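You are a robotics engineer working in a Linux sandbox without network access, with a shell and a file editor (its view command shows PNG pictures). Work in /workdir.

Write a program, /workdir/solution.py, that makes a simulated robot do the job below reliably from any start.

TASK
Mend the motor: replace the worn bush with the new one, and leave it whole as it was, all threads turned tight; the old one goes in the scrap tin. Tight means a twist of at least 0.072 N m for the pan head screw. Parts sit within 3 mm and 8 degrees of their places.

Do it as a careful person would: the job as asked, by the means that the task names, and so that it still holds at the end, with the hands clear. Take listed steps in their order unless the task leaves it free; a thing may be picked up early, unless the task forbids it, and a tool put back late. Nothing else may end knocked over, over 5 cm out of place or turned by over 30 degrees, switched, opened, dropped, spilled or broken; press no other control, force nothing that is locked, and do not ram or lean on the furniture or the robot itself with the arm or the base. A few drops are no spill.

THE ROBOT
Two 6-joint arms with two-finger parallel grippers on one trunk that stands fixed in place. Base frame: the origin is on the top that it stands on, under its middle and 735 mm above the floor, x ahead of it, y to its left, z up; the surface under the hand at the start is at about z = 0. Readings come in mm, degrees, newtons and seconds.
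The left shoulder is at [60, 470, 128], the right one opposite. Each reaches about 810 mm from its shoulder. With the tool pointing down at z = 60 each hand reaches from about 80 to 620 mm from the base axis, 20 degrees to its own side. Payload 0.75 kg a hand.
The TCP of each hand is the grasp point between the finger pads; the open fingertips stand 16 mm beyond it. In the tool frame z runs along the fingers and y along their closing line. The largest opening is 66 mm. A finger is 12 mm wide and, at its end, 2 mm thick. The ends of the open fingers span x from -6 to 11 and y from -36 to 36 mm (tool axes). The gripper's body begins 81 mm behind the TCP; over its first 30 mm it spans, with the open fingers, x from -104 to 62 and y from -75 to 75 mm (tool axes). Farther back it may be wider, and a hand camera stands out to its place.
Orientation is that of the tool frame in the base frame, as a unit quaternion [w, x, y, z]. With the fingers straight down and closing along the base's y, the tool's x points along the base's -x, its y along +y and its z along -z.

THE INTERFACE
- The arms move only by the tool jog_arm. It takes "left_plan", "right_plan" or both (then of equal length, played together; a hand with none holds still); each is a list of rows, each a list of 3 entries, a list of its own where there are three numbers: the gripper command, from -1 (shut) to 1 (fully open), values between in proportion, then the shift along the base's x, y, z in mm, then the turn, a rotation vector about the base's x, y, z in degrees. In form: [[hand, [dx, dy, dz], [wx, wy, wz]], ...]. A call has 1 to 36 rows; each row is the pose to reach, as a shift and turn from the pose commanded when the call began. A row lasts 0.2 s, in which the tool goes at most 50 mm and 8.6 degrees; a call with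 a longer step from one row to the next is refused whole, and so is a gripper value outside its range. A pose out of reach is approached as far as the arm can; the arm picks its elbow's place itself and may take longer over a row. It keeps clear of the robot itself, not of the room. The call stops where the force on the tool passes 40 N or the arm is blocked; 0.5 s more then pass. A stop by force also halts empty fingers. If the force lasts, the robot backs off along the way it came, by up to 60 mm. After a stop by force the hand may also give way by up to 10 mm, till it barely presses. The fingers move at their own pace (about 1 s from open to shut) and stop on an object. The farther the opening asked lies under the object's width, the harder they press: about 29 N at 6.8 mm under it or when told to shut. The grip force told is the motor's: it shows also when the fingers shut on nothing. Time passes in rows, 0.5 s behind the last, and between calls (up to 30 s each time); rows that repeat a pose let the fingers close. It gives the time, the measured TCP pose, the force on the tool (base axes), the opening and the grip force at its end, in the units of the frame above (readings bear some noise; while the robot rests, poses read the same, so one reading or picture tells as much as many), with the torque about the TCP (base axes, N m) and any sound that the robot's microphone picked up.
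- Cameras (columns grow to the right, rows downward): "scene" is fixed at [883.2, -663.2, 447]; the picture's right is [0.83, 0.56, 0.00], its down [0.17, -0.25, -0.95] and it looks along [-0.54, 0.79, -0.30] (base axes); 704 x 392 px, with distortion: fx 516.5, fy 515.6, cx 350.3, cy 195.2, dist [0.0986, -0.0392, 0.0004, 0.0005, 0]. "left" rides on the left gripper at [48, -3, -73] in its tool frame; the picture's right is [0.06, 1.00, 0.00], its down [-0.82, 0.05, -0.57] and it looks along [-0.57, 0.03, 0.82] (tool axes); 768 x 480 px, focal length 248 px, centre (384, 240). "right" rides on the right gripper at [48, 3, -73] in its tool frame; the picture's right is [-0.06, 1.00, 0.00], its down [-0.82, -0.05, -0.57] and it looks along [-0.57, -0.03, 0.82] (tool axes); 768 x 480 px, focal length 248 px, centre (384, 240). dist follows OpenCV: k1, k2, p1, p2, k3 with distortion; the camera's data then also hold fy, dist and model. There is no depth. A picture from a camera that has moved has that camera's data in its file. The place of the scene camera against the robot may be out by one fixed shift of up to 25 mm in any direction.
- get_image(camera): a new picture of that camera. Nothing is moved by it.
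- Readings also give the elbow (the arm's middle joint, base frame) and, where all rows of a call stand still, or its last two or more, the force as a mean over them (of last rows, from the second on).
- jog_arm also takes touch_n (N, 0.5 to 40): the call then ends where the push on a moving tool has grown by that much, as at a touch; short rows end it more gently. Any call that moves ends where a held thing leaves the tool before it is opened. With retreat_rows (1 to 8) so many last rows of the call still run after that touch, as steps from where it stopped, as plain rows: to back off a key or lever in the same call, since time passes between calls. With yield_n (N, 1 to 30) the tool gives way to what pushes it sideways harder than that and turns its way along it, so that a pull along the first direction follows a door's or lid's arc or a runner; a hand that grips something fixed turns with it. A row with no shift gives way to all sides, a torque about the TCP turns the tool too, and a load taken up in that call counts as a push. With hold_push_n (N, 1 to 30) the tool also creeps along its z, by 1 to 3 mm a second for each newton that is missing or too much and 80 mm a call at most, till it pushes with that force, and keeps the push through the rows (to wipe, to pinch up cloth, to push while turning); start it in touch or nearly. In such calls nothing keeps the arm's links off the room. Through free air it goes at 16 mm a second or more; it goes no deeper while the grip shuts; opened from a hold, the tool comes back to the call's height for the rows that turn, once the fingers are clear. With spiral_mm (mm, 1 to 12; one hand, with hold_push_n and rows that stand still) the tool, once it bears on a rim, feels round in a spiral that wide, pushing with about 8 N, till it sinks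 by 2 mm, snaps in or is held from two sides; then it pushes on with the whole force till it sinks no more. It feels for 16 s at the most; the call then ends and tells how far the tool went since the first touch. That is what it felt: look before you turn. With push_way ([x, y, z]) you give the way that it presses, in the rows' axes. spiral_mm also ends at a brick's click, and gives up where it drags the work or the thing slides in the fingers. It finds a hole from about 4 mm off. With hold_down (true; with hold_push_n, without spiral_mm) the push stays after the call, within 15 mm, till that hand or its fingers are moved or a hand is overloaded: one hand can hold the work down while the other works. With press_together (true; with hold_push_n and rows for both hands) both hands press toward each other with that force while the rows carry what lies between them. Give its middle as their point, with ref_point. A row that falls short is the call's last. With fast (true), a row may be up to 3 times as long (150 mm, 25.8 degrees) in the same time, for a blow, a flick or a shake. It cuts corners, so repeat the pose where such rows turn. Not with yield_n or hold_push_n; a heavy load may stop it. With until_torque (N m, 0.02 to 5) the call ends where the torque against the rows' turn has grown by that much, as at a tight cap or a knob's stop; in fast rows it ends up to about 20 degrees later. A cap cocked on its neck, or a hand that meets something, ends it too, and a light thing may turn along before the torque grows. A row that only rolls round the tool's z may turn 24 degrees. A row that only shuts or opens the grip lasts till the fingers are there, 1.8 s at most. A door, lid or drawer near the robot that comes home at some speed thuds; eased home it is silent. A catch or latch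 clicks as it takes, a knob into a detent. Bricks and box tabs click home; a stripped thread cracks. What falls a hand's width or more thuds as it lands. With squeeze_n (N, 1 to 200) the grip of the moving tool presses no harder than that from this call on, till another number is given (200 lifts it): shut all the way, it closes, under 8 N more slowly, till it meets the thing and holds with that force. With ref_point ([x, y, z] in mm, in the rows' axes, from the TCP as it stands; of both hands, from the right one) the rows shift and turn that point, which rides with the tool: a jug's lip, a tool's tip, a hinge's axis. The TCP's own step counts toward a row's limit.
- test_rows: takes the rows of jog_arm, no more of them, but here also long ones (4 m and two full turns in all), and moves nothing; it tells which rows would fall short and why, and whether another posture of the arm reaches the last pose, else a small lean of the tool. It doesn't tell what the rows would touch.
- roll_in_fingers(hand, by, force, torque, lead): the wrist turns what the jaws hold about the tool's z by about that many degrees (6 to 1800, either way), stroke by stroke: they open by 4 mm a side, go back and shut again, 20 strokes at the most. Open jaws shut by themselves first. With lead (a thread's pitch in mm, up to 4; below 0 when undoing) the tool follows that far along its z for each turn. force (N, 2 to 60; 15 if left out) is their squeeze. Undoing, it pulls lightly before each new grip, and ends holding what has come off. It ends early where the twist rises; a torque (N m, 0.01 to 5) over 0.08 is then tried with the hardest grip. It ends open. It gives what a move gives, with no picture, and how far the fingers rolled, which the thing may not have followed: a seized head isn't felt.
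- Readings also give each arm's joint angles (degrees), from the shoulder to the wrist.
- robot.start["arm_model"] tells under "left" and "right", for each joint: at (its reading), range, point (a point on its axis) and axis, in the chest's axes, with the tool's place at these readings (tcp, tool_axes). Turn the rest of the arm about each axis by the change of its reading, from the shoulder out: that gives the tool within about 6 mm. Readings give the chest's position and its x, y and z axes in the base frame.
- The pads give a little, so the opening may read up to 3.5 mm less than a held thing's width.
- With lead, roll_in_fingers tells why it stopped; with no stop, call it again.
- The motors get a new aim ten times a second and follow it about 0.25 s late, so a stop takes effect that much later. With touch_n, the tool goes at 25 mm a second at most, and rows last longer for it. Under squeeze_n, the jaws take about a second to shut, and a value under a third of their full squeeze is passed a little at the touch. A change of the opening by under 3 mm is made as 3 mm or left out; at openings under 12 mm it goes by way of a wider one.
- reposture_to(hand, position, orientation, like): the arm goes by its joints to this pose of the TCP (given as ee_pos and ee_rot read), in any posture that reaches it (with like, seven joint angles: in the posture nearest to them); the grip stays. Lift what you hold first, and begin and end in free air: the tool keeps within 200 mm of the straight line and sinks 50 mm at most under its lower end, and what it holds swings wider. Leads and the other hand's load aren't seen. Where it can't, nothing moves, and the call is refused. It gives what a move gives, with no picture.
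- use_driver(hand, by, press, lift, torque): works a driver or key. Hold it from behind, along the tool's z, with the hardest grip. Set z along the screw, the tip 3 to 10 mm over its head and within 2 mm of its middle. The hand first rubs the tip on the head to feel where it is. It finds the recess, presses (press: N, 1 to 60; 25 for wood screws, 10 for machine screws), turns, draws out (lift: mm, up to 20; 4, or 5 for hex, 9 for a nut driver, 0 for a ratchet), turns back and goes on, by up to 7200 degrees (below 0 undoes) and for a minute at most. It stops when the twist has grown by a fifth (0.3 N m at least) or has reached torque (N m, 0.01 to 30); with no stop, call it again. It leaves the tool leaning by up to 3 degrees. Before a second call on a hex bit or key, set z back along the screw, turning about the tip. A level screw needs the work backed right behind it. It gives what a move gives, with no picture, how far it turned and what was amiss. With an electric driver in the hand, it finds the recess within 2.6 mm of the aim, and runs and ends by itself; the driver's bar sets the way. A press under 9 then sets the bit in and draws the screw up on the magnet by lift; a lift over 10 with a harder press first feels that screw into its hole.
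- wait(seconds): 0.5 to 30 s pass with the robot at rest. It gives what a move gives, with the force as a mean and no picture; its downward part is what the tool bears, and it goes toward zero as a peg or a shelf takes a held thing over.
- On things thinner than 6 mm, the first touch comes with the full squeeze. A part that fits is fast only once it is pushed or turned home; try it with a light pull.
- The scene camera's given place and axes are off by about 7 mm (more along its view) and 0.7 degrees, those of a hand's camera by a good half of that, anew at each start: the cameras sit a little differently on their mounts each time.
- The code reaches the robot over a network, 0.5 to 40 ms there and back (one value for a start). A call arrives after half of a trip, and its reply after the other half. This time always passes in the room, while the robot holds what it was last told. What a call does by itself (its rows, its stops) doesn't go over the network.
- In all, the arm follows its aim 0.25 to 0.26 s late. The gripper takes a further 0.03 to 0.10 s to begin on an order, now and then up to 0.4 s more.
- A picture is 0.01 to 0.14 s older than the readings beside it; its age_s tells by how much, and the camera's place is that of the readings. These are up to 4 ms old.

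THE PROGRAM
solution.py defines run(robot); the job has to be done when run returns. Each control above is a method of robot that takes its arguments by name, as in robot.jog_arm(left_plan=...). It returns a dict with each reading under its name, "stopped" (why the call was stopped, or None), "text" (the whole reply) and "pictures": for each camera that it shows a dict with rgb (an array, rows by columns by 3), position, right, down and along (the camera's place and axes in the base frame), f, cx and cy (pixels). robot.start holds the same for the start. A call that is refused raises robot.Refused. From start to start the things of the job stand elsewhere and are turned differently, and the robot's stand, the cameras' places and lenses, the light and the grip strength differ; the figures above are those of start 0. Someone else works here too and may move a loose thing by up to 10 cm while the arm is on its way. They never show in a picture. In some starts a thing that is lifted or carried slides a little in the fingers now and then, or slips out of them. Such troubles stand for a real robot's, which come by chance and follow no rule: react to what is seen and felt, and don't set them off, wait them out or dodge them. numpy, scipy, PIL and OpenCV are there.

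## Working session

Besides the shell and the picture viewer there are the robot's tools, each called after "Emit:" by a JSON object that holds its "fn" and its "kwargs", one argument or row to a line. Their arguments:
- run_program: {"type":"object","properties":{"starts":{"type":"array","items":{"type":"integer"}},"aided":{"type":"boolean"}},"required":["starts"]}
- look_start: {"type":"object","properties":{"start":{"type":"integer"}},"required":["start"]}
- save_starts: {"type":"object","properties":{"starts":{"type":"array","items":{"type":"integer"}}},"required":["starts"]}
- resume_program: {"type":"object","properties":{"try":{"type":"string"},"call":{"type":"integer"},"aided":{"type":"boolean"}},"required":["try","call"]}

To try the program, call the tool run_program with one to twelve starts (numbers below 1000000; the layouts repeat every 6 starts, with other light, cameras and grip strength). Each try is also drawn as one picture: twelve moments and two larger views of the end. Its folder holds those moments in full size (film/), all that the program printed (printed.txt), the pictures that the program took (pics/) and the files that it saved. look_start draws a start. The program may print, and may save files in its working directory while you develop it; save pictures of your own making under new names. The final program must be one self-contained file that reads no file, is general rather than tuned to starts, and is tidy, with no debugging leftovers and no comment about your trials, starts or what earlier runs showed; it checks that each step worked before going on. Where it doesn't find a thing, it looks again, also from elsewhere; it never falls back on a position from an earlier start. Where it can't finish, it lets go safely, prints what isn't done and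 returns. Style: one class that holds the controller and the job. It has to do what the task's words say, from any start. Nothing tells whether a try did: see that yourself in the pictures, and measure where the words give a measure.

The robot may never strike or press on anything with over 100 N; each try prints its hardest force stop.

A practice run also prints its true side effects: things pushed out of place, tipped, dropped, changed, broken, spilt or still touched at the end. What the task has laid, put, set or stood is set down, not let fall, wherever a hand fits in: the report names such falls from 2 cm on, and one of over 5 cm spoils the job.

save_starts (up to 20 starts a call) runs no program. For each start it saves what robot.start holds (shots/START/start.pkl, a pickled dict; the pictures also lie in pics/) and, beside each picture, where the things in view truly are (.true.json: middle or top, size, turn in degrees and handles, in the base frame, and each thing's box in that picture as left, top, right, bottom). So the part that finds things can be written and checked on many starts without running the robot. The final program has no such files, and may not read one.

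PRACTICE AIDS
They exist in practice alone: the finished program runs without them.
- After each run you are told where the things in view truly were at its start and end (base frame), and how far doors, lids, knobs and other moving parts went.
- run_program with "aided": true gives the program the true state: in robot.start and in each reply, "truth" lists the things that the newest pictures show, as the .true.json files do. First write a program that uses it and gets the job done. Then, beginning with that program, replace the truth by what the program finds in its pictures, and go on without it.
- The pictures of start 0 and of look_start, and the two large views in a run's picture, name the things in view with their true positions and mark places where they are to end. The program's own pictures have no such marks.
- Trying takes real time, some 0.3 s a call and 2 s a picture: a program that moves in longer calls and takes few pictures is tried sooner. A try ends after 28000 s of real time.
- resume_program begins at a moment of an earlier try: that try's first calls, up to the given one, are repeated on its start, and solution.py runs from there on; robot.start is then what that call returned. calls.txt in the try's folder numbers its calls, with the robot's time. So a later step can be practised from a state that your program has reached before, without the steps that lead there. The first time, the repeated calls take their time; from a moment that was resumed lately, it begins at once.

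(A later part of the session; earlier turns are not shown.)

```bash
cd /workdir && sed -n 420,860p dev/core.py
```

```text
    def glide(self, hand, place, axes=None, point=TIP, step=25.0, free=True):
        """Carries a point of the tool along a straight line."""
        origin, origin_axes = self.pose(hand, point)
        swing = np.zeros(3) if axes is None else turn_of(axes @ origin_axes.T)
        count = int(max(np.linalg.norm(place - origin) / step, np.linalg.norm(swing) / 6.0)) + 1
        shares = np.arange(1, count + 1) / count
        poses = [(origin + (place - origin) * share, turn(swing * share) @ origin_axes) for share in shares]
        self.follow(hand, poses, point, free)

    def lean_and_roll(self, hand):
        place, axes = self.pose(hand)
        lean = np.degrees(np.arcsin(axes[:, 2] @ unit((place - self.shoulder[hand]) * [1, 1, 0])))
        roll = bearing(self.attitude(hand, place, lean).T @ axes[:, 0])
        return lean, roll

    def travel(self, hand, place, lean=0.0, roll=None, step=30.0, free=True):
        """Carries the fingertips along a straight line, leaning more than asked only where the reach demands.
        Without a roll, the tool also keeps its sideways slant."""
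        origin, origin_axes = self.pose(hand)
        first = np.array(self.lean_and_roll(hand))
        last = np.array([max(lean, self.least_lean(hand, place)), first[1] if roll is None else roll])
        rest = turn_of(origin_axes @ self.attitude(hand, origin, *first).T)
        swing = np.linalg.norm(np.r_[last - first, rest]) + abs(bearing(place - self.shoulder[hand]) - bearing(origin - self.shoulder[hand]))
        count = int(max(np.linalg.norm(place - origin) / step, swing / 6.5)) + 1
        poses, straighten = [], roll is not None
        for share in np.arange(1, count + 1) / count:
            way, (lean, roll) = origin + (place - origin) * share, first + (last - first) * share
            poses.append((way, turn(rest * (1 - share * straighten)) @ self.attitude(hand, way, max(lean, self.least_lean(hand, way)), roll)))
        self.follow(hand, poses, free=free)

    def rise(self, hand, z, step=12.0):
        """Lifts the fingertips straight up to a height."""
        place = self.pose(hand)[0]
        if place[2] < z - 4:
            self.travel(hand, np.r_[place[:2], z], self.lean_and_roll(hand)[0], step=step, free=False)

    def must_keep_high(self, hand, place):
        """Whether the way to a place leads past the motor or over the parts that are laid out."""
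        way = np.linspace(self.pose(hand)[0], place, 20)
        return hand == "right" or np.linalg.norm(way[:, :2] - self.motor[:2], axis=1).min() < 115

    def go_over(self, hand, place, lean, roll=0.0):
        """Takes the fingertips up, across and down to a place, high enough to clear what they pass."""
        height = SAFE_Z if self.must_keep_high(hand, place) else LOW_Z
        if np.linalg.norm((place - self.pose(hand)[0])[:2]) > 20 or abs(self.lean_and_roll(hand)[1] - roll) > 20:
            self.rise(hand, height, step=25.0)
            self.travel(hand, np.r_[place[:2], max(height, place[2])], lean, roll)
        self.travel(hand, place, lean, roll)

    def poise(self, hand, place, axes):
        """Takes the fingertips well above a place, and only there slants the tool to these axes."""
        self.go_over(hand, place + 65 * UP, 12.0, bearing(self.attitude(hand, place).T @ axes[:, 0]))
        self.glide(hand, place + 45 * UP, axes)

    def resting_place(self, hand):
        return np.array([400.0, 330.0 * np.sign(self.shoulder[hand][1]), 230.0])

    def withdraw(self, hand):
        """Takes a hand up and out to its own side."""
        self.rise(hand, SAFE_Z)
        self.travel(hand, self.resting_place(hand), 0.0, 0.0)

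    def settle(self, hand, place, axes, point=TIP, within=0.4, height=0.8, angle=2.0, tries=14):
        """Taps the sticking joints along till a point of the tool rests at a place."""
        scale, known = 1 / np.array([within, within, height, angle, angle, angle]), self.band_shift[hand].copy()
        for attempt in range(tries + 1):
            before = self.joints[hand]
            position, now_axes, jacobian = self.forward(hand, before + self.errors[hand][:6])
            arm = now_axes @ point
            miss = np.r_[place - position - arm, turn_of(axes @ now_axes.T)] * scale
            self.log("  settle", miss / scale)
            if max(np.linalg.norm(miss[:2]), abs(miss[2]), np.linalg.norm(miss[3:])) < 1:
                self.log("settled", attempt, miss / scale)
                return
            if attempt == tries:
                self.log("UNSETTLED", attempt, miss / scale)
                self.band_shift[hand] = known
                return
            jacobian[:3] += np.radians(np.cross(jacobian[3:].T, arm)).T
            step = self.cheapest_step(jacobian * scale[:, None], miss)
            heading = np.sign(step)
            nominal = self.band(hand, before)
            band = nominal + self.band_shift[hand]
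            middle = before + band.mean(0)
            tap = middle + heading * 0.6 * (band[1] - band[0]) + 1.4 * step
            if not self.send(hand, [tap, middle + step]):
                return
            short = np.clip(step - (self.joints[hand] - before), -0.3, 0.3)
            for j in np.flatnonzero(heading):
                self.band_shift[hand][int(heading[j] > 0), j] += 0.6 * short[j]
            width = np.diff(self.band_shift[hand], axis=0)[0]
            kept = np.clip(width, *(np.diff(nominal, axis=0) * [[-0.4], [0.8]]))
            self.band_shift[hand] = self.band_shift[hand].mean(0) + kept * [[-0.5], [0.5]]

    @staticmethod
    def cheapest_step(jacobian, miss):
        """The joint step that makes up a miss while moving as few joints as it can."""
        best = (np.inf, None)
        lever = np.linalg.norm(jacobian, axis=0)
        for choice in range(1, 64):
            used = [j for j in range(6) if choice >> j & 1]
            step = np.zeros(6)
            part = jacobian[:, used]
            step[used] = np.linalg.solve(part.T @ part + 0.5 * np.eye(len(used)), part.T @ miss)
            doubt = lever * (TAP_SCATTER + 0.15 * np.abs(step)) * (step != 0)
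            cost = np.sum((jacobian @ step - miss) ** 2) + 0.5 * step @ step + 0.5 * doubt @ doubt
            best = min(best, (cost, step), key=lambda entry: entry[0])
        return best[1]

    def push_home(self, hand):
        """Bears straight down, harder and harder, till the held part snaps in or the push is firm."""
        before, snaps, height = self.joints[hand], self.snaps, self.pose(hand)[0][2]
        rest = before + self.band(hand, before).mean(0)
        per_newton = -SOFTNESS * self.forward(hand, before)[2][2]
        for force in (15, 20, 25, 30, 35):
            ran = self.send(hand, [rest + force * per_newton] * 3)
            self.log("push", force, self.reading[hand + "_ft_force"], self.pose(hand)[0] - self.on_shaft(height), self.snaps - snaps)
            if not ran or self.snaps > snaps or self.reading[hand + "_ft_force"][2] > 31 or self.pose(hand)[0][2] < height - 4:
                break
        self.send(hand, [self.joints[hand] + self.band(hand, self.joints[hand]).mean(0)] * 2)

    def press_down(self, hand, place, axes, point, limit, radii):
        """Lowers a point of the tool toward a place, stirring while it stays above a height. Tells whether it got below."""
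        self.glide(hand, place, axes, point, step=2.5, free=False)
        for radius in radii:
            self.log("pressing", radius, self.pose(hand, point)[0] - np.r_[place[:2], limit], self.reading[hand + "_ft_force"], self.gap(hand))
            if self.pose(hand, point)[0][2] < limit:
                break
            circle = place - UP + np.r_[polar(radius, np.arange(0, 361, 45)), [[0, 0, 0]]]
            self.follow(hand, [(way, axes) for way in circle], point, free=False)
        return self.pose(hand, point)[0][2] < limit

    def set_gap(self, hand, gap, **options):
        self.send(hand, [self.aim[hand]], [gap], **options)

    # ---------------------------------------------------------------- cameras

    def place_camera(self, view, errors):
        position, axes, _ = self.forward(view["hand"], view["joints"] + errors[:6])
        mount = turn(errors[9:12]) @ turn(CAMERA_TURN[view["hand"]])
        return dict(view, at=position + axes @ (CAMERA_AT[view["hand"]] + errors[6:9]), axes=axes @ mount,
                    tcp=position, tool=axes)

    def look(self, hand):
        self.note(self.robot.wait(seconds=0.5))
        picture = self.robot.get_image(camera=hand)["pictures"][hand]
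        view = dict(hand=hand, rgb=picture["rgb"].astype(np.float32), f=picture["f"], gap=self.gap(hand),
                    centre=np.array([picture["cx"], picture["cy"]]) - 0.5, joints=self.joints[hand].copy())
        return self.place_camera(view, self.errors[hand])

    def look_down(self, hand, place, height):
        """Looks from straight above a place, past the open fingers."""
        self.set_gap(hand, FULL_GAP)
        axes = self.facing_out(hand, place, 13.0)
        tips = place + height * UP + axes @ (TIP - CAMERA_AT[hand])
        self.go_over(hand, tips, 13.0, CAP_ROLL)
        self.glide(hand, tips, axes)
        return self.look(hand)

    def off_wood(self, view, tone):
        """How far tones are in hue from the board, whose hue is much the same in light and shade."""
        return np.linalg.norm(hue(tone) - self.wood[view["hand"]], axis=-1)

    def tip_corners(self, gap):
        return np.array([[x, side * gap / 2, TIP[2]] for side in (-1, 1) for x in TIP_CORNERS_X])

    def find_fingertips(self, view):
        """The two corners of each open fingertip in the picture, or None against an unquiet background."""
        grey = view["rgb"].mean(2)
        tone = np.log(cv2.GaussianBlur(grey, (0, 0), 1) + 10)
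        guess = project(view, view["tcp"] + self.tip_corners(view["gap"]) @ view["tool"].T)
        flanks = {"right": (((-28, 10), (-7, 21)), ((30, 6.5), (10, 25))),
                  "left": (((-30, 6.5), (-10, 25)), ((28, 10), (7, 21)))}[view["hand"]]
        shifts = np.stack(np.meshgrid(np.arange(-30, 31), np.arange(-30, 31)), -1).reshape(-1, 1, 1, 2)
        across, corners = np.arange(-5, 5.01, 0.25), []
        for (upper, lower), (back, inner), side in zip(guess.reshape(2, 2, 2), unit(flanks), (-1, 1)):
            ends = np.array([[upper + 6 * back, upper + 45 * back],
                             [upper + 0.15 * (lower - upper), upper + 0.85 * (lower - upper)],
                             [lower + 3 * inner, lower + 22 * inner]])
            points = ends[:, :1] + (ends[:, 1:] - ends[:, :1]) * np.linspace(0, 1, 16)[:, None]
            normals = unit(ends[:, 1:] - ends[:, :1])[..., ::-1] * [-1, 1]
            normals *= np.sign(np.sum(normals * (ends[:, :1] - (upper + lower) / 2 - [15 * side, 5]), -1))[..., None]
            contrast = sample(tone, shifts + points + 2.5 * normals) - sample(tone, shifts + points - 2.5 * normals)
            points = points + shifts[np.clip(contrast, -1, 0.7).mean((1, 2)).argmax(), 0]
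            lines = []
            for line, normal in zip(points, normals):
                slope = np.gradient(sample(grey, line[:, None] + normal * across[:, None]), axis=1)
                slope = cv2.GaussianBlur(slope, (9, 1), 2)
                weight = np.clip(slope - 0.5 * slope.max(1, keepdims=True), 0, None) + 1e-9
                edge = line + normal * (weight @ across / weight.sum(1))[:, None]
                fit = cv2.fitLine(edge.astype(np.float32), cv2.DIST_HUBER, 0, 0.01, 0.01).ravel()
                if np.std(edge @ [-fit[1], fit[0]]) > 0.35:
                    return None
                lines.append([-fit[1], fit[0], fit[1] * fit[2] - fit[0] * fit[3]])
            for first, second in zip(lines, lines[1:]):
                corner = np.cross(first, second)
                corners.append(corner[:2] / corner[2])
        return np.array(corners)

    def calibrate(self, hand, fingertips, sightings, motor):
        """Fits the arm's joint offsets and its camera's mount to fingertips and vents. Gives the motor's place."""
        spread = np.array([1, 1, 1, 3, 3, 6, 3, 3, 3, 0.4, 0.4, 0.4, 20, 20, 1e-3, 10])

        def misfit(values):
            errors, place = values[:12], motor + values[12:]
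            parts = [values / spread]
            for view, corners in fingertips:
                view = self.place_camera(view, errors)
                tips = project(view, view["tcp"] + self.tip_corners(view["gap"]) @ view["tool"].T)
                parts.append((tips - corners).ravel() / 0.15)
            for view, points, pixels in sightings:
                world = points @ about_z(place[3]).T + place[:3]
                parts.append((project(self.place_camera(view, errors), world) - pixels).ravel() / np.sqrt(len(points) * 0.03))
            return np.concatenate(parts)

        fit = least_squares(misfit, np.r_[self.errors[hand], np.zeros(4)], loss="soft_l1", f_scale=2.0, x_scale="jac")
        self.errors[hand] = fit.x[:12]
        self.log("calib" if len(sightings) > 5 else "  calib", hand, fit.x[:12], motor + fit.x[12:], np.abs(fit.fun[16:24]).max(), np.std(fit.fun[24:]) if sightings else "")
        return motor + fit.x[12:]

    def find_vents(self, view):
        grey = cv2.GaussianBlur(view["rgb"].min(2), (0, 0), 0.5)
        ground = cv2.morphologyEx(grey, cv2.MORPH_CLOSE, cv2.getStructuringElement(cv2.MORPH_ELLIPSE, (31, 31)))
        dark = (grey < 0.66 * ground) & (ground > 0.55 * np.percentile(grey, 99.5))
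        _, _, boxes, centres = cv2.connectedComponentsWithStats(dark.astype(np.uint8), connectivity=4)
        area = boxes[:, 4]
        return centres[(area > 6) & (area < 700) & (area > 0.4 * boxes[:, 2] * boxes[:, 3])]

    def find_cap(self, view, z, near=None):
        """Finds the cap by its vents. Gives its top's middle, its axes, the vents matched and their pixels."""
        pixels = self.find_vents(view)
        seen = on_level(view, pixels, z)[:, :2]
        keep = np.linalg.norm(seen - (view["at"] if near is None else near)[:2], axis=1) < (450 if near is None else 70)
        pixels, seen = pixels[keep], seen[keep]
        if len(seen) < 12:
            return None
        crowd = (np.linalg.norm(seen[:, None] - seen, axis=2) < 30).sum(1)
        middle = seen[crowd.argmax()]
        best = (0, None, None)
        for scale in (0.94, 1.0, 1.06):
            for yaw in np.arange(-45, 45, 2.0):
                votes = (seen[:, None] - scale * (VENTS @ about_z(yaw).T)[:, :2] - middle).reshape(-1, 2)
                tally = np.histogram2d(*votes.T, bins=140, range=[[-70, 70]] * 2)[0]
                tally = cv2.GaussianBlur(tally, (0, 0), 1.1)
                if tally.max() > best[0]:
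                    best = (tally.max(), middle + np.array(np.unravel_index(tally.argmax(), tally.shape)) - 69.5, yaw, scale)
        _, centre, yaw, scale = best
        centre = view["at"] + (np.r_[centre, z] - view["at"]) / scale
        values = np.r_[centre, 0, 0, 0]

        def vents(values):
            return project(view, values[:3] + VENTS @ (turn(values[3:]) @ about_z(yaw)).T)

        for gate in (5, 3.5, 2, 1.5):
            apart = np.linalg.norm(vents(values)[:, None] - pixels, axis=2)
            found = apart.min(1) < gate
            if found.sum() < 12:
                return None
            matched = pixels[apart.argmin(1)[found]]
            values = least_squares(lambda v: np.r_[(vents(v)[found] - matched).ravel(), v[3:5] * 0.05], values,
                                   loss="soft_l1", f_scale=0.4).x
        return values[:3], turn(values[3:]) @ about_z(yaw), VENTS[found], matched

    def sight_posts(self, view):
        """Places the open motor by the dark holes of its posts; tells whether they were seen."""
        grid = level_grid(10, 0.25)
        radius = np.linalg.norm(grid, axis=-1)[18:-18, 18:-18]
        hole, rim = radius < 2.3, (radius > 3.3) & (radius < 5.5)
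        template = (rim / rim.sum() - hole / hole.sum()).astype(np.float32)
        spokes = polar(SCREW_CIRCLE, np.array(SCREW_ANGLES) + self.motor[3])
        rows, shifts = [], []
        for spoke in spokes:
            patch = sample(view["rgb"].mean(2), project(view, np.r_[self.motor[:2], POST_Z] + spoke + grid))
            match = cv2.matchTemplate(patch.astype(np.float32), template, cv2.TM_CCOEFF_NORMED)
            peak = np.unravel_index(match.argmax(), match.shape)
            self.log("  post", match.max(), np.array(peak[::-1]) / 4 - 4.5)
            if match.max() > 0.6:
                weight = np.clip(match - 0.8 * match.max(), 0, None)
                rows += [[1, 0, -np.radians(spoke[1])], [0, 1, np.radians(spoke[0])]]
                shifts += [weight.sum(side) @ grid[0, 22:-22, 0] / weight.sum() for side in (0, 1)]
        if len(rows) < 4:
            return False
        shift = np.linalg.lstsq(np.array(rows + [[0, 0, 0.3]]), np.r_[shifts, 0], rcond=None)[0]
        self.log("posts", len(rows) // 2, shift, rows @ shift - shifts)
        if np.abs(rows @ shift - shifts).max() > 0.8:
            return False
        self.motor[[0, 1, 3]] += shift
        return True

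    def fit_ring(self, view, ring, foot, spread, axis=UP):
        """Fits a ring's outline to the picture's edges. Gives its foot, its axis and the share of the outline found."""
        image, across = cv2.GaussianBlur(view["rgb"], (0, 0), 0.7), np.arange(-4, 4.01, 0.125)
        values = np.zeros(6)

        def placed(values):
            return foot + values[:3], turn([*values[3:5], 0]) @ axis, values[5]

        for width in (3.0, 1.5, 1.0):
            pixels, normals = ring_outline(view, ring, *placed(values))
            step, level = contrast(image, pixels[:, None] + normals[:, None] * across[:, None], 0.7 * normals[:, None])
            best = (step * np.exp(-0.25 * (across / width) ** 2)).argmax(1)
            edges = pixels + normals * across[best, None]
            weight = np.clip((step / level)[np.arange(len(best)), best] / 0.15, 0, 1)
            fit = least_squares(lambda v: np.r_[np.sum((ring_outline(view, ring, *placed(v))[0] - edges) * normals, 1)
                                                * weight / 0.4, v / np.r_[spread, 0.3]], values, loss="cauchy")
            values = fit.x
        return *placed(values)[:2], np.mean((np.abs(fit.fun[:-6]) < 2 * weight) & (weight > 0.3))

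    def is_free(self, ring, places):
        """Which of these places are not known to be taken by the motor or by other parts."""
        free = np.linalg.norm((places - self.motor[:3])[..., :2], axis=-1) > 85
        for other, place in self.places.items():
            if other is not ring and other in LAYOUT:
                free &= np.linalg.norm((places - place)[..., :2], axis=-1) > (52 if other is BOSS else other.radius) + ring.radius - 3
        return free

    def find_upright(self, view, ring, near, reach):
        """The foot of a ring that stands upright within reach of a place on the board, or None."""
        feet = near + level_grid(reach, max(1.0, reach / 75)).reshape(-1, 3)
        score = outline_score(cv2.GaussianBlur(view["rgb"], (0, 0), 1.0), view, ring, feet) * self.is_free(ring, feet)
        for _ in range(12):
            guess = feet[score.argmax()]
            foot, _, share = self.fit_ring(view, ring, guess, [3, 3, 0.01, 0.01, 0.01])
            facing = polar(ring.radius, bearing(view["at"] - foot) + np.arange(-50, 51, 10), np.linspace(0.2, 0.8, 9)[:, None] * ring.height)
            round_about = tones(view, foot + polar(ring.radius + 25, np.arange(0, 360, 15)))
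            wall, board = tones(view, foot + facing).mean((0, 1)), np.median(round_about, 0)
            on_wood = np.mean(self.off_wood(view, round_about) < 0.1)
            tint = np.r_[np.diff(board - wall), np.mean(wall - board)]
            self.log("ring" if score.max() > 0.3 else "  ring", ring.name, foot, score.max(), share, tint[:2], tint[2], on_wood)
            if (share > (0.72 if reach < 50 else 0.6) and score.max() > 0.38 and on_wood > 0.6
                    and np.linalg.norm((tint - ring.tint) / TINT_SPREAD) < 1):
                return foot
            score[np.linalg.norm(feet - guess, axis=1) < ring.radius] = 0
        return None

    def spots(self, view, ring, area, near, reach):
        """Places near one on the board where a patch of about a thing's area is not wood."""
        points = near + ring.radius * UP + level_grid(reach + 30, 1.0)
        odd = cv2.GaussianBlur(self.off_wood(view, tones(view, points)), (0, 0), 1.0) > 0.09
        _, _, boxes, centres = cv2.connectedComponentsWithStats(np.uint8(odd | ~in_sight(view, points)))
        sizes = boxes[:, 4] / area
        places = np.c_[points[0, 0, :2] + centres, np.full(len(centres), BOARD_Z)]
        return places[(sizes > 0.25) & (sizes < 3.5) & (np.abs(places - near).max(1) < reach) & self.is_free(ring, places)]

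    def find_fallen(self, view, ring, near, reach):
        """Finds a ring on its side or on its head. Gives the ground under its middle and its axis, or None."""
        image, best = cv2.GaussianBlur(view["rgb"], (0, 0), 1.0), (0.0,)
        ends = [(ring, 1), (ring._replace(bore=ring.mouth), -1)] if ring.mouth else [(ring, 1)]
        for spot in self.spots(view, ring, 2 * ring.radius * ring.height, near, reach):
            grounds = spot + level_grid(10, 1.0).reshape(-1, 3)
            for axis in (UP, *polar(1, bearing(view["at"] - spot) + np.arange(-90, 90, 5))):
                feet = grounds if axis is UP else grounds + ring.radius * UP - ring.height / 2 * axis
                for shape, sense in ends:
                    score = outline_score(image, view, shape, feet, axis) + 0.06 * (axis is UP)
                    best = max(best, (score.max(), grounds[score.argmax()], sense * axis), key=lambda entry: entry[0])
        self.log("fallen", ring.name, *best)
        return best[1:] if best[0] > (0.33 if reach < 50 else 0.22) and best[2][2] < 0.5 else None

    def find_ring(self, view, ring, near, reach):
        """The ground under a ring on the board and its axis from foot to top, or None."""
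        foot = self.find_upright(view, ring, near, reach)
        if foot is None:
            return self.find_fallen(view, ring, near, reach)
        return self.find_fallen(view, ring, foot, 15) or (foot, UP)

    def find_screw(self, view, near, reach):
        """The ground under the head of a screw that lies on the board and the way from its tip to its head, or None."""
        best = (0.0,)
        for spot in self.spots(view, SCREW_HEAD, 90.0, near, reach):
            points = spot + 3.5 * UP + level_grid(24, 0.5)
            evidence = np.clip((self.off_wood(view, tones(view, points)) - 0.1) / 0.05, -1, 1)
            evidence[np.linalg.norm(points - spot, axis=-1) > 15] = -1
            best = max(best, match_screw(points, evidence), key=lambda entry: entry[0])
        self.log("lying screw", *best)
        return (best[1] - 3.5 * UP, best[2]) if best[0] > 0.3 else None

    def survey_cap(self, view, top, axes):
        """From a view straight down on the parked cap: its empty holes, and how a screw lies on it, if one does."""
        grid = level_grid(56, 0.5)
        points, radius = top + grid @ axes.T, np.linalg.norm(grid, axis=-1)
        circles = tones(view, top + polar(np.arange(0, 56, 0.5)[:, None], np.arange(-180, 181)) @ axes.T).mean(2)
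        on_circles = np.stack([np.degrees(np.arctan2(grid[..., 1], grid[..., 0])) + 180, 2 * radius], -1)
        tone = tones(view, points)
        shade = sample(grey_closing(circles, (1, 70), mode="wrap"), on_circles) - tone.mean(2)
        off_vents = np.min([np.maximum(np.abs((grid - vent) @ unit(vent)) - 2.2,
                                       np.abs((grid - vent) @ np.cross(UP, unit(vent))) - 3.0) for vent in VENTS], 0)
        solid, holes, in_holes = (off_vents > 0.8) & (radius < 51), [], np.zeros_like(radius)
        for hole in polar(SCREW_CIRCLE, SCREW_ANGLES):
            apart = np.linalg.norm(grid - 1.015 * hole, axis=-1)
            in_holes += apart < 5.5
            self.log("hole", shade[apart < 2].mean(), shade[np.abs(apart - 3.7) < 0.5].mean())
            if shade[np.abs(apart - 3.7) < 0.5].mean() < 0.17 * shade[apart < 2].mean():
                holes.append(top + axes @ hole)
                solid &= apart > 3.8
        evidence = (2 * grey_closing(np.clip((shade - 0.13) / 0.16, 0, 1) * solid, 6) - 1) * solid + 0.3 * (off_vents < -0.7)
        evidence[(~solid & ((shade > 1.35) | (self.off_wood(view, tone) < 0.13))) | (radius < 17)] = -1
        score, head, axis = match_screw(points, evidence - 0.6 * in_holes)
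        head = head + (view["at"] - head) * [1, 1, 0] * SCREW_HEAD.radius / (view["at"] - head)[2]
        self.log("stray", score, head - top, bearing(axis))
        return holes, (head, unit(axis * [1, 1, 0])) if score > 0.25 else None

    def red_patches(self, view):
        """The convex outlines of the red patches in view, on the level of the tin's rim."""
        grid = np.r_[view["tcp"][:2], TIN_RIM_Z] + level_grid(220, 2.0)
        red, green, blue = np.moveaxis(tones(view, grid), -1, 0)
        mask = in_sight(view, grid) & (red - green > np.maximum(0.2, 2.5 * (green - blue)))
        mask = cv2.morphologyEx(mask.astype(np.uint8), cv2.MORPH_OPEN, np.ones((3, 3)))
        return [np.float32(grid[0, 0, :2] + 2 * cv2.convexHull(outline)[:, 0])
                for outline in cv2.findContours(mask, cv2.RETR_EXTERNAL, cv2.CHAIN_APPROX_SIMPLE)[0]]

    def find_tin(self, view):
        """The middle of the red tin's floor, or None."""
        for outline in self.red_patches(view):
            middle, sides, _ = cv2.minAreaRect(outline)
            if np.abs(np.sort(sides) - TIN_SIZE).max() < 16 and cv2.contourArea(outline) > 0.75 * np.prod(TIN_SIZE):
                self.log("tin", np.array(middle), np.sort(sides), cv2.contourArea(outline))
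                return np.r_[middle, TIN_FLOOR_Z]
        return None

    def tin_is_there(self, view, tin):
        """Whether the tin lies round a place, as far as the fingers let it be seen."""
        round_about = tin[:2] + polar(30, bearing(view["at"] - tin) + np.arange(-70, 71, 20))[:, :2]
        return any(all(cv2.pointPolygonTest(outline, point.tolist(), False) > 0 for point in round_about)
                   for outline in self.red_patches(view))

    # ---------------------------------------------------------------- screws

    def screw_place(self, angle):
        return self.motor[:3] + polar(SCREW_CIRCLE, angle + self.motor[3])

    def rolled(self, aim, start, end, step=23):
        """An aim with the wrist rolling from one angle to another."""
        count = int(abs(end - start) / step) + 1
        return [np.r_[aim[:5], angle] for angle in np.linspace(start, end, count + 1)[1:]]

    def height_tap(self, hand, rise):
        """The shoulder's aim for one row that moves the tool up by about this much."""
        joints = self.joints[hand]
        step = rise / self.forward(hand, joints)[2][2, 1]
        band = self.band(hand, joints)[:, 1] + self.band_shift[hand][:, 1]
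        return joints[1] + band.mean() + np.sign(step) * 0.6 * (band[1] - band[0]) + 1.4 * step
```

```bash
cd /workdir && sed -n 860,1290p dev/core.py
```

```text
        return joints[1] + band.mean() + np.sign(step) * 0.6 * (band[1] - band[0]) + 1.4 * step

    def sight_cap(self, hand):
        """Finds the cap on the motor. If it sits on the rim, the motor's place is taken from it."""
        found = self.find_cap(self.look(hand), CAP_Z, self.motor[:3])
        self.log("cap moved", *(() if found is None else (found[0] - self.motor[:3], turn_of(found[1]), len(found[2]))))
        if found is not None and found[0][2] < CAP_Z + 2.8:
            self.motor[:2] = found[0][:2]
            self.motor[3] += wrap(bearing(found[1][:, 0]) - self.motor[3], 90)
        return found

    def straddle_screw(self, hand, angle, risen):
        """Brings the open fingers down round a screw's head. Gives the joints and the lean there, and whether
        the screw lies behind the shaft, where the arm is stretched and the fingers have little room."""
        place = self.screw_place(angle)
        outward = unit((place - self.shoulder[hand]) * [1, 1, 0])
        far = (place - self.motor[:3]) @ outward > SCREW_CIRCLE / 2
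        lean = self.least_lean(hand, place + UP, 593.0 if far else 583.0)
        middle = wrap(bearing(self.attitude(hand, place, lean).T @ (place - self.on_shaft(SHAFT_Z))), 180 if far else 360)
        self.set_gap(hand, 19)
        if np.linalg.norm((self.pose(hand)[0] - place)[:2]) > 12:
            self.rise(hand, CAP_Z + 60)
            self.travel(hand, place + 60 * UP, lean, middle)
            self.sight_cap(hand)
        place = self.screw_place(angle) + 0.1 * lean * outward
        near = place + (risen + 9) * UP
        axes = self.attitude(hand, near, max(lean, self.least_lean(hand, near)), middle)
        self.glide(hand, near, axes, step=12)
        self.settle(hand, near, axes, within=1.2, height=3.0)
        axes = self.attitude(hand, place, lean, middle)
        low = place + (1.5 + risen / 2) * UP
        self.glide(hand, low, axes, step=3, free=False)
        offsets = self.errors[hand][:6]
        joints = self.inverse(hand, low - axes @ TIP, axes, self.joints[hand] + offsets)[0] - offsets
        self.log("screw", angle, place, lean, middle, self.pose(hand)[0] - place)
        return joints, lean, far

    def regrip(self, hand, rest, tap, gap):
        """Opens the fingers, rolls them back, taps them up or down if asked and shuts them on the head again."""
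        aims = [self.aim[hand], np.r_[rest[:5], self.aim[hand][5]], *self.rolled(rest, self.aim[hand][5], rest[5])]
        if tap:
            aims += [np.r_[rest[0], self.height_tap(hand, tap), rest[2:]], rest]
        self.send(hand, aims + [rest] * 3, [15] * (len(aims) + 2) + [gap])
        return self.holds_head(hand) and self.reading[hand + "_gripper_force"] > 8.5

    def holds_head(self, hand):
        return 6.9 < self.gap(hand) < 10.5

    def leave_head(self, hand, roll):
        self.set_gap(hand, 15)
        self.send(hand, self.rolled(self.aim[hand], self.aim[hand][5], roll))
        self.set_gap(hand, 19)

    def strokes(self, hand, angle, way, risen, hard):
        """Grips a screw's head anew for each stroke of the wrist, in (way 1) or out (-1), and gives the stroke's aims."""
        for _ in range(25):
            joints, lean, far = self.straddle_screw(hand, angle, risen)
            span = way * (44 if hard else 54 if far else 100)
            rest = joints + (self.band(hand, joints) + self.band_shift[hand]).mean(0)
            rest[1:3] += min(0.5, 0.15 + 0.035 * lean)
            rest[5] = joints[5] - span / 2
            floor, misses = CAP_Z + 7 * np.sin(np.radians(lean)), 0
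            while misses < 2:
                over, room = self.pose(hand)[0][2] - floor, CAP_Z + 2.5 + 0.8 * risen - floor
                astray = over > 0.8 * room or (way > 0 and not far and over < 0.4)
                held = self.regrip(hand, rest, astray * (0.45 * room - over), 0 if hard else 5.5)
                self.log("  " if held else "miss", f"risen {risen:.1f}", self.pose(hand)[0] - self.screw_place(angle), self.gap(hand), self.reading[hand + "_gripper_force"])
                misses = 0 if held else misses + 1
                if held:
                    yield np.array(self.rolled(rest, rest[5], rest[5] + span, 4 if hard else 23))
                    risen = np.clip(risen - (span - way * STROKE_LOSS) / 360 * PITCH, 0, THREAD_LENGTH)
            self.leave_head(hand, joints[5])
            self.rise(hand, CAP_Z + 24)
            self.sight_cap(hand)
        raise Unfinished("a screw's head could not be gripped")

    def spin_screw(self, hand, angle, way, total, risen):
        """Runs a loose screw in or out by so many degrees, with a light grip. Going in, that grip slips off
        once the head is down; going out, a stroke that loses the head counts for little."""
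        for stroke in self.strokes(hand, angle, way, risen, hard=False):
            span = abs(stroke[-1, 5] - self.joints[hand][5])
            kept = self.send(hand, [*stroke, stroke[-1]])
            total -= span - STROKE_LOSS if kept or way > 0 else STROKE_LOSS
            if total <= 0:
                return self.leave_head(hand, stroke[:, 5].mean())

    def strain_screw(self, hand, angle, way, torque, tries):
        """Works a screw with the hardest grip till, twice running, it withstands a torque going in or gives
        way below it going out. Tells whether it did. A stroke that loses the head doesn't count."""
        running = 0
        for count, stroke in enumerate(self.strokes(hand, angle, way, 0.0, hard=True), 1):
            self.log("  before", self.pose(hand)[0] - self.screw_place(angle))
            withstood = not self.send(hand, stroke, until_torque=torque)
            self.log("torque", torque, withstood, self.joints[hand][5] - stroke[0, 5], self.pose(hand)[0] - self.screw_place(angle), self.gap(hand))
            if self.holds_head(hand):
                running = running + 1 if withstood == (way > 0) else 0
                if withstood:
                    self.send(hand, self.rolled(stroke[-1], self.aim[hand][5], stroke[-1, 5], 3))
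            if running == 2 or count == tries:
                self.leave_head(hand, stroke[:, 5].mean())
                return running == 2

    def undo_screw(self, hand, angle):
        if not self.strain_screw(hand, angle, -1, FIRM, 20):
            raise Unfinished("a screw does not come loose")
        self.spin_screw(hand, angle, -1, THREAD_TURN + 300, 0.0)

    def tighten_screw(self, hand, angle):
        self.spin_screw(hand, angle, 1, THREAD_TURN, THREAD_LENGTH)
        if not self.strain_screw(hand, angle, 1, FIRM, 50):
            raise Unfinished("a screw does not get tight")
        self.strain_screw(hand, angle, 1, TIGHT, 10)

    # ---------------------------------------------------------------- handling

    def on_shaft(self, z):
        return np.r_[self.motor[:2], z]

    def beside_motor(self, shift):
        return np.r_[self.motor[:2] + shift, BOARD_Z]

    def in_tool(self, hand, place):
        position, axes = self.pose(hand, np.zeros(3))
        return axes.T @ (place - position)

    def is_at_shaft(self, ring):
        return np.linalg.norm(self.places[ring][:2] - self.motor[:2]) < ring.radius + 15

    def holds(self, hand, ring):
        return (1.5 if ring is SCREW_HEAD else 2 * ring.radius - 5) < self.gap(hand) < 2 * ring.radius + 2

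    def grasp(self, hand, ring, place, depth, axes, point=PAD):
        """Lowers the open fingers so deep over a ring, to a place, and shuts them. Lets go again if they miss it."""
        self.set_gap(hand, ring.opening)
        self.glide(hand, place + depth * UP, axes, point, step=12)
        self.settle(hand, place + depth * UP, axes, point, within=2.0, height=4.0)
        self.glide(hand, place, axes, point, step=4, free=False)
        self.settle(hand, place, axes, point, within=1.0, height=0.9, tries=8)
        self.set_gap(hand, 0, squeeze_n=3 if ring.soft else 200)
        if self.holds(hand, ring):
            self.load[hand] = ring
        else:
            self.log("GRASP MISSED", ring.name, self.gap(hand))
            self.let_go(hand, ring.opening)
        return self.load[hand] is ring

    def grasp_upright(self, hand, ring, foot, axes):
        return self.grasp(hand, ring, foot + (ring.hold + 0.5) * UP, ring.height + 4.5 - ring.hold, axes)

    def let_go(self, hand, gap=None):
        """Opens the fingers, lifts them clear, and notes where their load was left."""
        ring, place = self.load[hand], self.pose(hand)[0]
        if ring:
            self.load[hand], self.places[ring] = None, np.r_[place[:2], BOARD_Z]
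        self.set_gap(hand, gap or ring.opening, squeeze_n=200)
        self.rise(hand, place[2] + 30)

    def bring(self, hand, point, way):
        """Carries a point of a held thing through poses."""
        for place, axes in way:
            if np.linalg.norm(place - self.pose(hand, point)[0]) > 5:
                self.glide(hand, place, axes, point, step=18)
                self.log("brought", self.pose(hand, point)[0] - place)

    def land(self, hand, place, axes, point):
        """Lowers a point of a held thing till it bears on a place, and lets go."""
        self.bring(hand, point, [(place + 12 * UP, axes)])
        self.glide(hand, place - 2.5 * UP, axes, point, step=3, free=False)
        self.log("set down", self.load[hand].name, self.pose(hand, point)[0] - place, self.reading[hand + "_ft_force"])
        self.let_go(hand)

    def draw_off(self, hand, point, axes, clear):
        """Lifts a point of a held thing up the shaft, past a height. Tells whether it got there;
        if the thing sticks, takes it back down and lets go."""
        seat = self.pose(hand, point)[0]
        for extra in (10, 20):
            self.glide(hand, self.on_shaft(clear + extra), axes, point, step=6, free=False)
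            self.log("drawn", self.pose(hand, point)[0] - self.on_shaft(clear), self.gap(hand))
            if self.pose(hand, point)[0][2] > clear:
                return True
        self.log("STUCK on shaft")
        self.glide(hand, seat, axes, point, step=6, free=False)
        self.let_go(hand)
        return False

    def views_round(self, hand, middle):
        """Gives views from high up, first over a place and then from all round it."""
        self.set_gap(hand, FULL_GAP)
        for shift in SEARCH_SHIFTS:
            place = np.r_[middle[:2] + shift, SAFE_Z]
            if 280 < np.linalg.norm((place - self.shoulder[hand])[:2]) < 660 and place[0] > 300:
                self.go_over(hand, place, 5.0)
                yield self.look(hand)

    # ---------------------------------------------------------------- rings

    def lean_for(self, hand, ground, roll=0.0, least=RING_LEAN):
        """The least lean with which a hand reaches a place on the board and keeps clear of the motor, or None.
        Across the motor, where the arm comes near the leaflet, it goes only to the place for handing over."""
        across = (self.motor[1] - ground[1]) * np.sign(self.shoulder[hand][1])
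        if across > 40 and np.linalg.norm(ground - self.beside_motor(HAND_OVER)) > 20:
            return None
        for lean in least + np.arange(0, 19, 6):
            x, y, z = ((self.on_shaft(-5) + MOTOR_OUTLINE - ground) @ self.attitude(hand, ground, lean, roll)).T
            fingers = (z < 0) & (np.abs(x - 3) < 25) & (np.abs(y) < 46)
            body = (z < -97) & (x > -110) & (x < 70) & (np.abs(y) < 82)
            if lean >= self.least_lean(hand, ground, 570) and not np.any(fingers | body):
                return lean
        return None

    def grip_for(self, hand, ground, axis):
        """The lean and roll with which a hand has room to grip a thing across its axis, or None."""
        roll = wrap(bearing(ground - self.shoulder[hand]) - bearing(axis), 180)
        for roll, least in [(0.0, RING_LEAN)] if abs(axis[2]) > 0.5 else [(roll, 4.0), (wrap(roll + 180), 4.0)]:
            lean = self.lean_for(hand, ground, roll, least)
            if lean and abs(roll) < 160:
                return lean, roll
        return None

    def sight_ring(self, hand, ring, near):
        self.go_over(hand, np.r_[near[:2], LOW_Z], self.lean_for(hand, near))
        return self.find_ring(self.look(hand), ring, near, 25)

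    def search_ring(self, hand, ring, middle):
        for view in self.views_round(hand, middle):
            found = self.find_ring(view, ring, np.r_[view["tcp"][:2], BOARD_Z], 150)
            if found and self.lean_for(hand, found[0]):
                found = self.sight_ring(hand, ring, found[0])
            if found and any(self.grip_for(each, *found) for each in HANDS):
                return found
        raise Unfinished(f"the {ring.name} was not found where a hand has room to take it")

    def locate(self, hand, ring):
        """Finds a ring on the board: from close above where it was left, else from higher up and all round.
        Gives the ground under it and its axis."""
        self.set_gap(hand, FULL_GAP)
        near = self.places.get(ring)
        found = near is not None and self.lean_for(hand, near) and self.sight_ring(hand, ring, near)
        self.places[ring], axis = found or self.search_ring(hand, ring, self.beside_motor((-10, 200)) if near is None else near)
        return self.places[ring], axis

    def take_ring(self, hand, ring, foot, lean=RING_LEAN):
        """Grips a standing ring. Gives how it is held, or None."""
        if not self.grasp_upright(hand, ring, foot, self.attitude(hand, foot, lean)):
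            return None
        view = self.look(hand)
        guess = foot - view["tool"][:, 1] * self.in_tool(hand, foot)[1]
        seen, _, share = self.fit_ring(view, ring, guess, [2, 2, 0.01, 0.01, 0.01])
        self.log("took", ring.name, self.in_tool(hand, guess), self.in_tool(hand, seen), share, self.gap(hand), self.reading[hand + "_gripper_force"])
        return Held(ring, self.in_tool(hand, seen if share > 0.5 else guess) * [1, 0, 1], view["tool"].T @ UP)

    def is_staged(self, hand, ground, axis):
        return (np.linalg.norm(ground - self.beside_motor(STAGE[hand])) < 25
                and (axis[2] < -0.5 or abs(wrap(bearing(-axis) - STAGE_HEADING)) < 17))

    def move_to_stage(self, hand, ring, ground, axis, slant=(0, 0, 0)):
        """Takes a fallen thing from above and lays it on the hand's free place, its foot pointing along the heading."""
        grip, height = self.grip_for(hand, ground, axis), 0.25 * ring.radius * UP
        if grip is None:
            raise Unfinished(f"there is no room to take the fallen {ring.name}")
        self.go_over(hand, ground + 60 * UP, *grip)
        if self.grasp(hand, ring, ground + height, 2 * ring.radius + 3, turn(slant) @ self.attitude(hand, ground, *grip)):
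            place, axes = self.beside_motor(STAGE[hand]), leaning(STAGE_HEADING, 6, 180 * (self.pose(hand)[1][:, 0] @ axis < 0))
            self.poise(hand, place, axes)
            self.land(hand, place + height, axes, PAD)

    def grasp_aslant(self, hand, ring, ground, axis):
        """Grips a staged thing with the tool slanted toward its foot: half a roll of the wrist then puts the foot down."""
        axes = leaning(STAGE_HEADING if axis[2] else bearing(-axis), 48)
        self.set_gap(hand, ring.opening)
        self.poise(hand, ground, axes)
        return self.grasp(hand, ring, ground + (1 + ring.radius / 8) * UP, 2 * ring.radius + 3, axes, CORNER)

    def turn_over(self, hand, ring, ground, axis):
        """Brings a fallen ring a step nearer to standing: to the free place, and there a quarter turn over."""
        if not self.is_staged(hand, ground, axis):
            self.move_to_stage(hand, ring, ground, axis)
        elif self.grasp_aslant(hand, ring, ground, axis):
            middle = self.in_tool(hand, ground + ring.radius * UP) * [1, 0, 1]
            place, axes = self.beside_motor(STAGE[hand]) + ring.height / 2 * UP, leaning(STAGE_HEADING, 36, 180)
            self.poise(hand, place, axes)
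            self.land(hand, place, axes, middle)

    def take_from_shaft(self, hand, ring):
        """Draws a ring off the shaft. Gives how it is held, or None if the fingers find none there."""
        misses = 0
        for _ in range(5):
            self.set_gap(hand, ring.opening)
            self.sight_shaft(hand)
            held = self.take_ring(hand, ring, self.on_shaft(ring.seat))
            misses += held is None
            if misses == 3 or (held and self.draw_off(hand, held.foot, None, SHAFT_Z + 5)):
                return held
        raise Unfinished(f"the {ring.name} does not come off the shaft")

    def pick_up(self, hand, ring):
        """Takes a ring from the shaft or from the board. If it has fallen over, stands it up first;
        if this hand has no room there, the other hands it over."""
        other = HANDS[hand == "left"]
        held = ring in self.places and self.is_at_shaft(ring) and self.take_from_shaft(hand, ring)
        for _ in range(10):
            if held:
                return held
            ground, axis = self.locate(hand, ring)
            grip = self.grip_for(hand, ground, axis)
            if grip and axis is UP:
                held = self.take_ring(hand, ring, ground, grip[0])
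            elif grip:
                self.turn_over(hand, ring, ground, axis)
            elif self.grip_for(other, ground, axis):
                self.withdraw(hand)
                self.hand_over(other, ring)
            else:
                break
        raise Unfinished(f"the {ring.name} could not be gripped")

    def upright(self, hand, axis, place, roll=0.0):
        """The tool's axes over a place that put a held thing's axis upright."""
        axes = self.attitude(hand, place, 0.0, roll)
        normal = np.cross(axes @ axis, UP)
        return turn(unit(normal + 1e-12) * np.degrees(np.arcsin(np.linalg.norm(normal)))) @ axes

    def carry(self, hand, held, place):
        """Carries a ring up, across and down till its foot is at a place."""
        height = CLEAR_Z if self.must_keep_high(hand, place) else BOARD_Z + 46
        way = (np.r_[self.pose(hand, held.foot)[0][:2], height], np.r_[place[:2], height], place)
        self.bring(hand, held.foot, [(each, self.upright(hand, held.axis, each)) for each in way])

    def set_down(self, hand, held, place):
        self.carry(hand, held, place + 12 * UP)
        self.land(hand, place, self.upright(hand, held.axis, place), held.foot)

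    def lay_out(self, hand, ring, shift):
        """Takes a ring to a place on the board, and sees that it stands there."""
        for _ in range(5):
            with suppress(Slipped):
                held = self.pick_up(hand, ring)
                self.set_down(hand, held, self.beside_motor(shift))
                ground, axis = self.locate(hand, ring)
                if axis is UP and np.linalg.norm(ground - self.beside_motor(shift)) < 15:
                    return
        raise Unfinished(f"the {ring.name} could not be laid out")

    def take_off(self, hand, ring):
        self.places[ring] = self.on_shaft(BOARD_Z)
        self.lay_out(hand, ring, LAYOUT[ring])

    def hand_over(self, hand, ring):
        """Moves a ring from the hand's own side of the board to where the other hand reaches it."""
        self.lay_out(hand, ring, HAND_OVER)
        self.withdraw(hand)

    def sight_shaft(self, hand, lean=RING_LEAN, roll=0.0):
        back = unit((self.shoulder[hand] - self.motor[:3]) * [1, 1, 0])
        for short, height in ((0, 20), (15, 20), (30, 20), (0, 40), (45, 35)):
            self.go_over(hand, self.on_shaft(SHAFT_Z + height) + short * back, lean, roll)
            view = self.look(hand)
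            if self.sight_posts(view):
                return view
        raise Unfinished("the open motor was not made out")

    def has_slid(self, view, held):
        expected, axis = view["tcp"] + view["tool"] @ held.foot, view["tool"] @ held.axis
        foot, seen_axis, share = self.fit_ring(view, held.ring, expected, [2, 2, 0.01, 3, 3], axis)
        top = held.ring.height * (seen_axis - axis) + foot - expected
        self.log("in hand", held.ring.name, foot - expected, top, np.degrees(seen_axis - axis), share)
        return np.linalg.norm(top) > 2.0

    def slide_on(self, hand, held):
        """Threads a held ring on the shaft and lowers it to its seat. Tells whether the hand got there."""
        ring, axes = held.ring, self.upright(hand, held.axis, self.motor[:3])
        bore = held.foot + ring.lead * held.axis
        view = self.look(hand)
        self.sight_posts(view)
        if self.has_slid(view, held):
            return False
        self.glide(hand, self.on_shaft(SHAFT_Z + 4), axes, bore, step=5, free=False)
        self.settle(hand, self.on_shaft(SHAFT_Z + 3), axes, bore, within=0.5, height=1.5, tries=10)
        if not self.press_down(hand, self.on_shaft(SHAFT_Z - 8), axes, bore, SHAFT_Z - 5, (0.8, 1.2, 1.6, 2.0)):
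            return False
        self.glide(hand, self.on_shaft(ring.seat + 10), axes, held.foot, step=6, free=False)
        return self.press_down(hand, self.on_shaft(ring.seat - 3), axes, held.foot, ring.seat + 2.5, (0.6, 1.0, 1.4))

    def seat(self, hand, held, snaps):
        """Pushes a ring home, lets go and looks whether it sits. The retainer must have snapped in or lie low."""
        ring = held.ring
        for _ in range(5):
            if held:
                if not ring.soft:
                    self.push_home(hand)
                self.let_go(hand)
            foot, _, share = self.fit_ring(self.sight_shaft(hand), ring, self.on_shaft(ring.seat), [0.3, 0.3, 4, 0.01, 0.01])
            self.log("SEATED", ring.name, foot - self.on_shaft(ring.seat), share, self.snaps - snaps)
            if foot[2] - ring.seat < (1.4 if ring is RETAINER and self.snaps == snaps else 4.5):
                return
            held = self.take_ring(hand, ring, self.on_shaft(foot[2]))
            if held:
                self.glide(hand, self.on_shaft(ring.seat - 3), None, held.foot, step=2.5, free=False)
        raise Unfinished(f"the {ring.name} does not go home")

    def put_on(self, hand, ring):
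        """Takes a ring from the board and seats it on the shaft. If it won't go on, takes a new grip on the board."""
        for _ in range(6):
            with suppress(Slipped):
                held, snaps = self.pick_up(hand, ring), self.snaps
                self.carry(hand, held, self.on_shaft(CLEAR_Z))
                if self.slide_on(hand, held):
                    return self.seat(hand, held, snaps)
                self.log("AGAIN", ring.name)
                self.glide(hand, self.on_shaft(CLEAR_Z), None, held.foot, step=6, free=False)
                self.set_down(hand, held, self.beside_motor(LAYOUT[ring]))
        raise Unfinished(f"the {ring.name} does not go on the shaft")

    def locate_tin(self, hand):
        for view in self.views_round(hand, self.beside_motor((-30, 280))):
            tin = self.find_tin(view)
            if tin is not None:
                return tin
        raise Unfinished("the scrap tin was not found")

    def scrap(self, hand, ring):
        """Stands a ring in the tin, once the tin's floor is seen below it."""
        for _ in range(5):
            tin = self.locate_tin(hand)
            with suppress(Slipped):
                held = self.pick_up(hand, ring)
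                self.carry(hand, held, tin + 40 * UP)
                self.set_down(hand, held, tin if self.tin_is_there(self.look(hand), tin) else self.beside_motor(LAYOUT[ring]))
            if np.linalg.norm((self.places[ring] - tin)[:2]) < min(TIN_SIZE) / 2 - ring.radius:
                return self.withdraw(hand)
        raise Unfinished(f"the {ring.name} could not be put in the tin")
```

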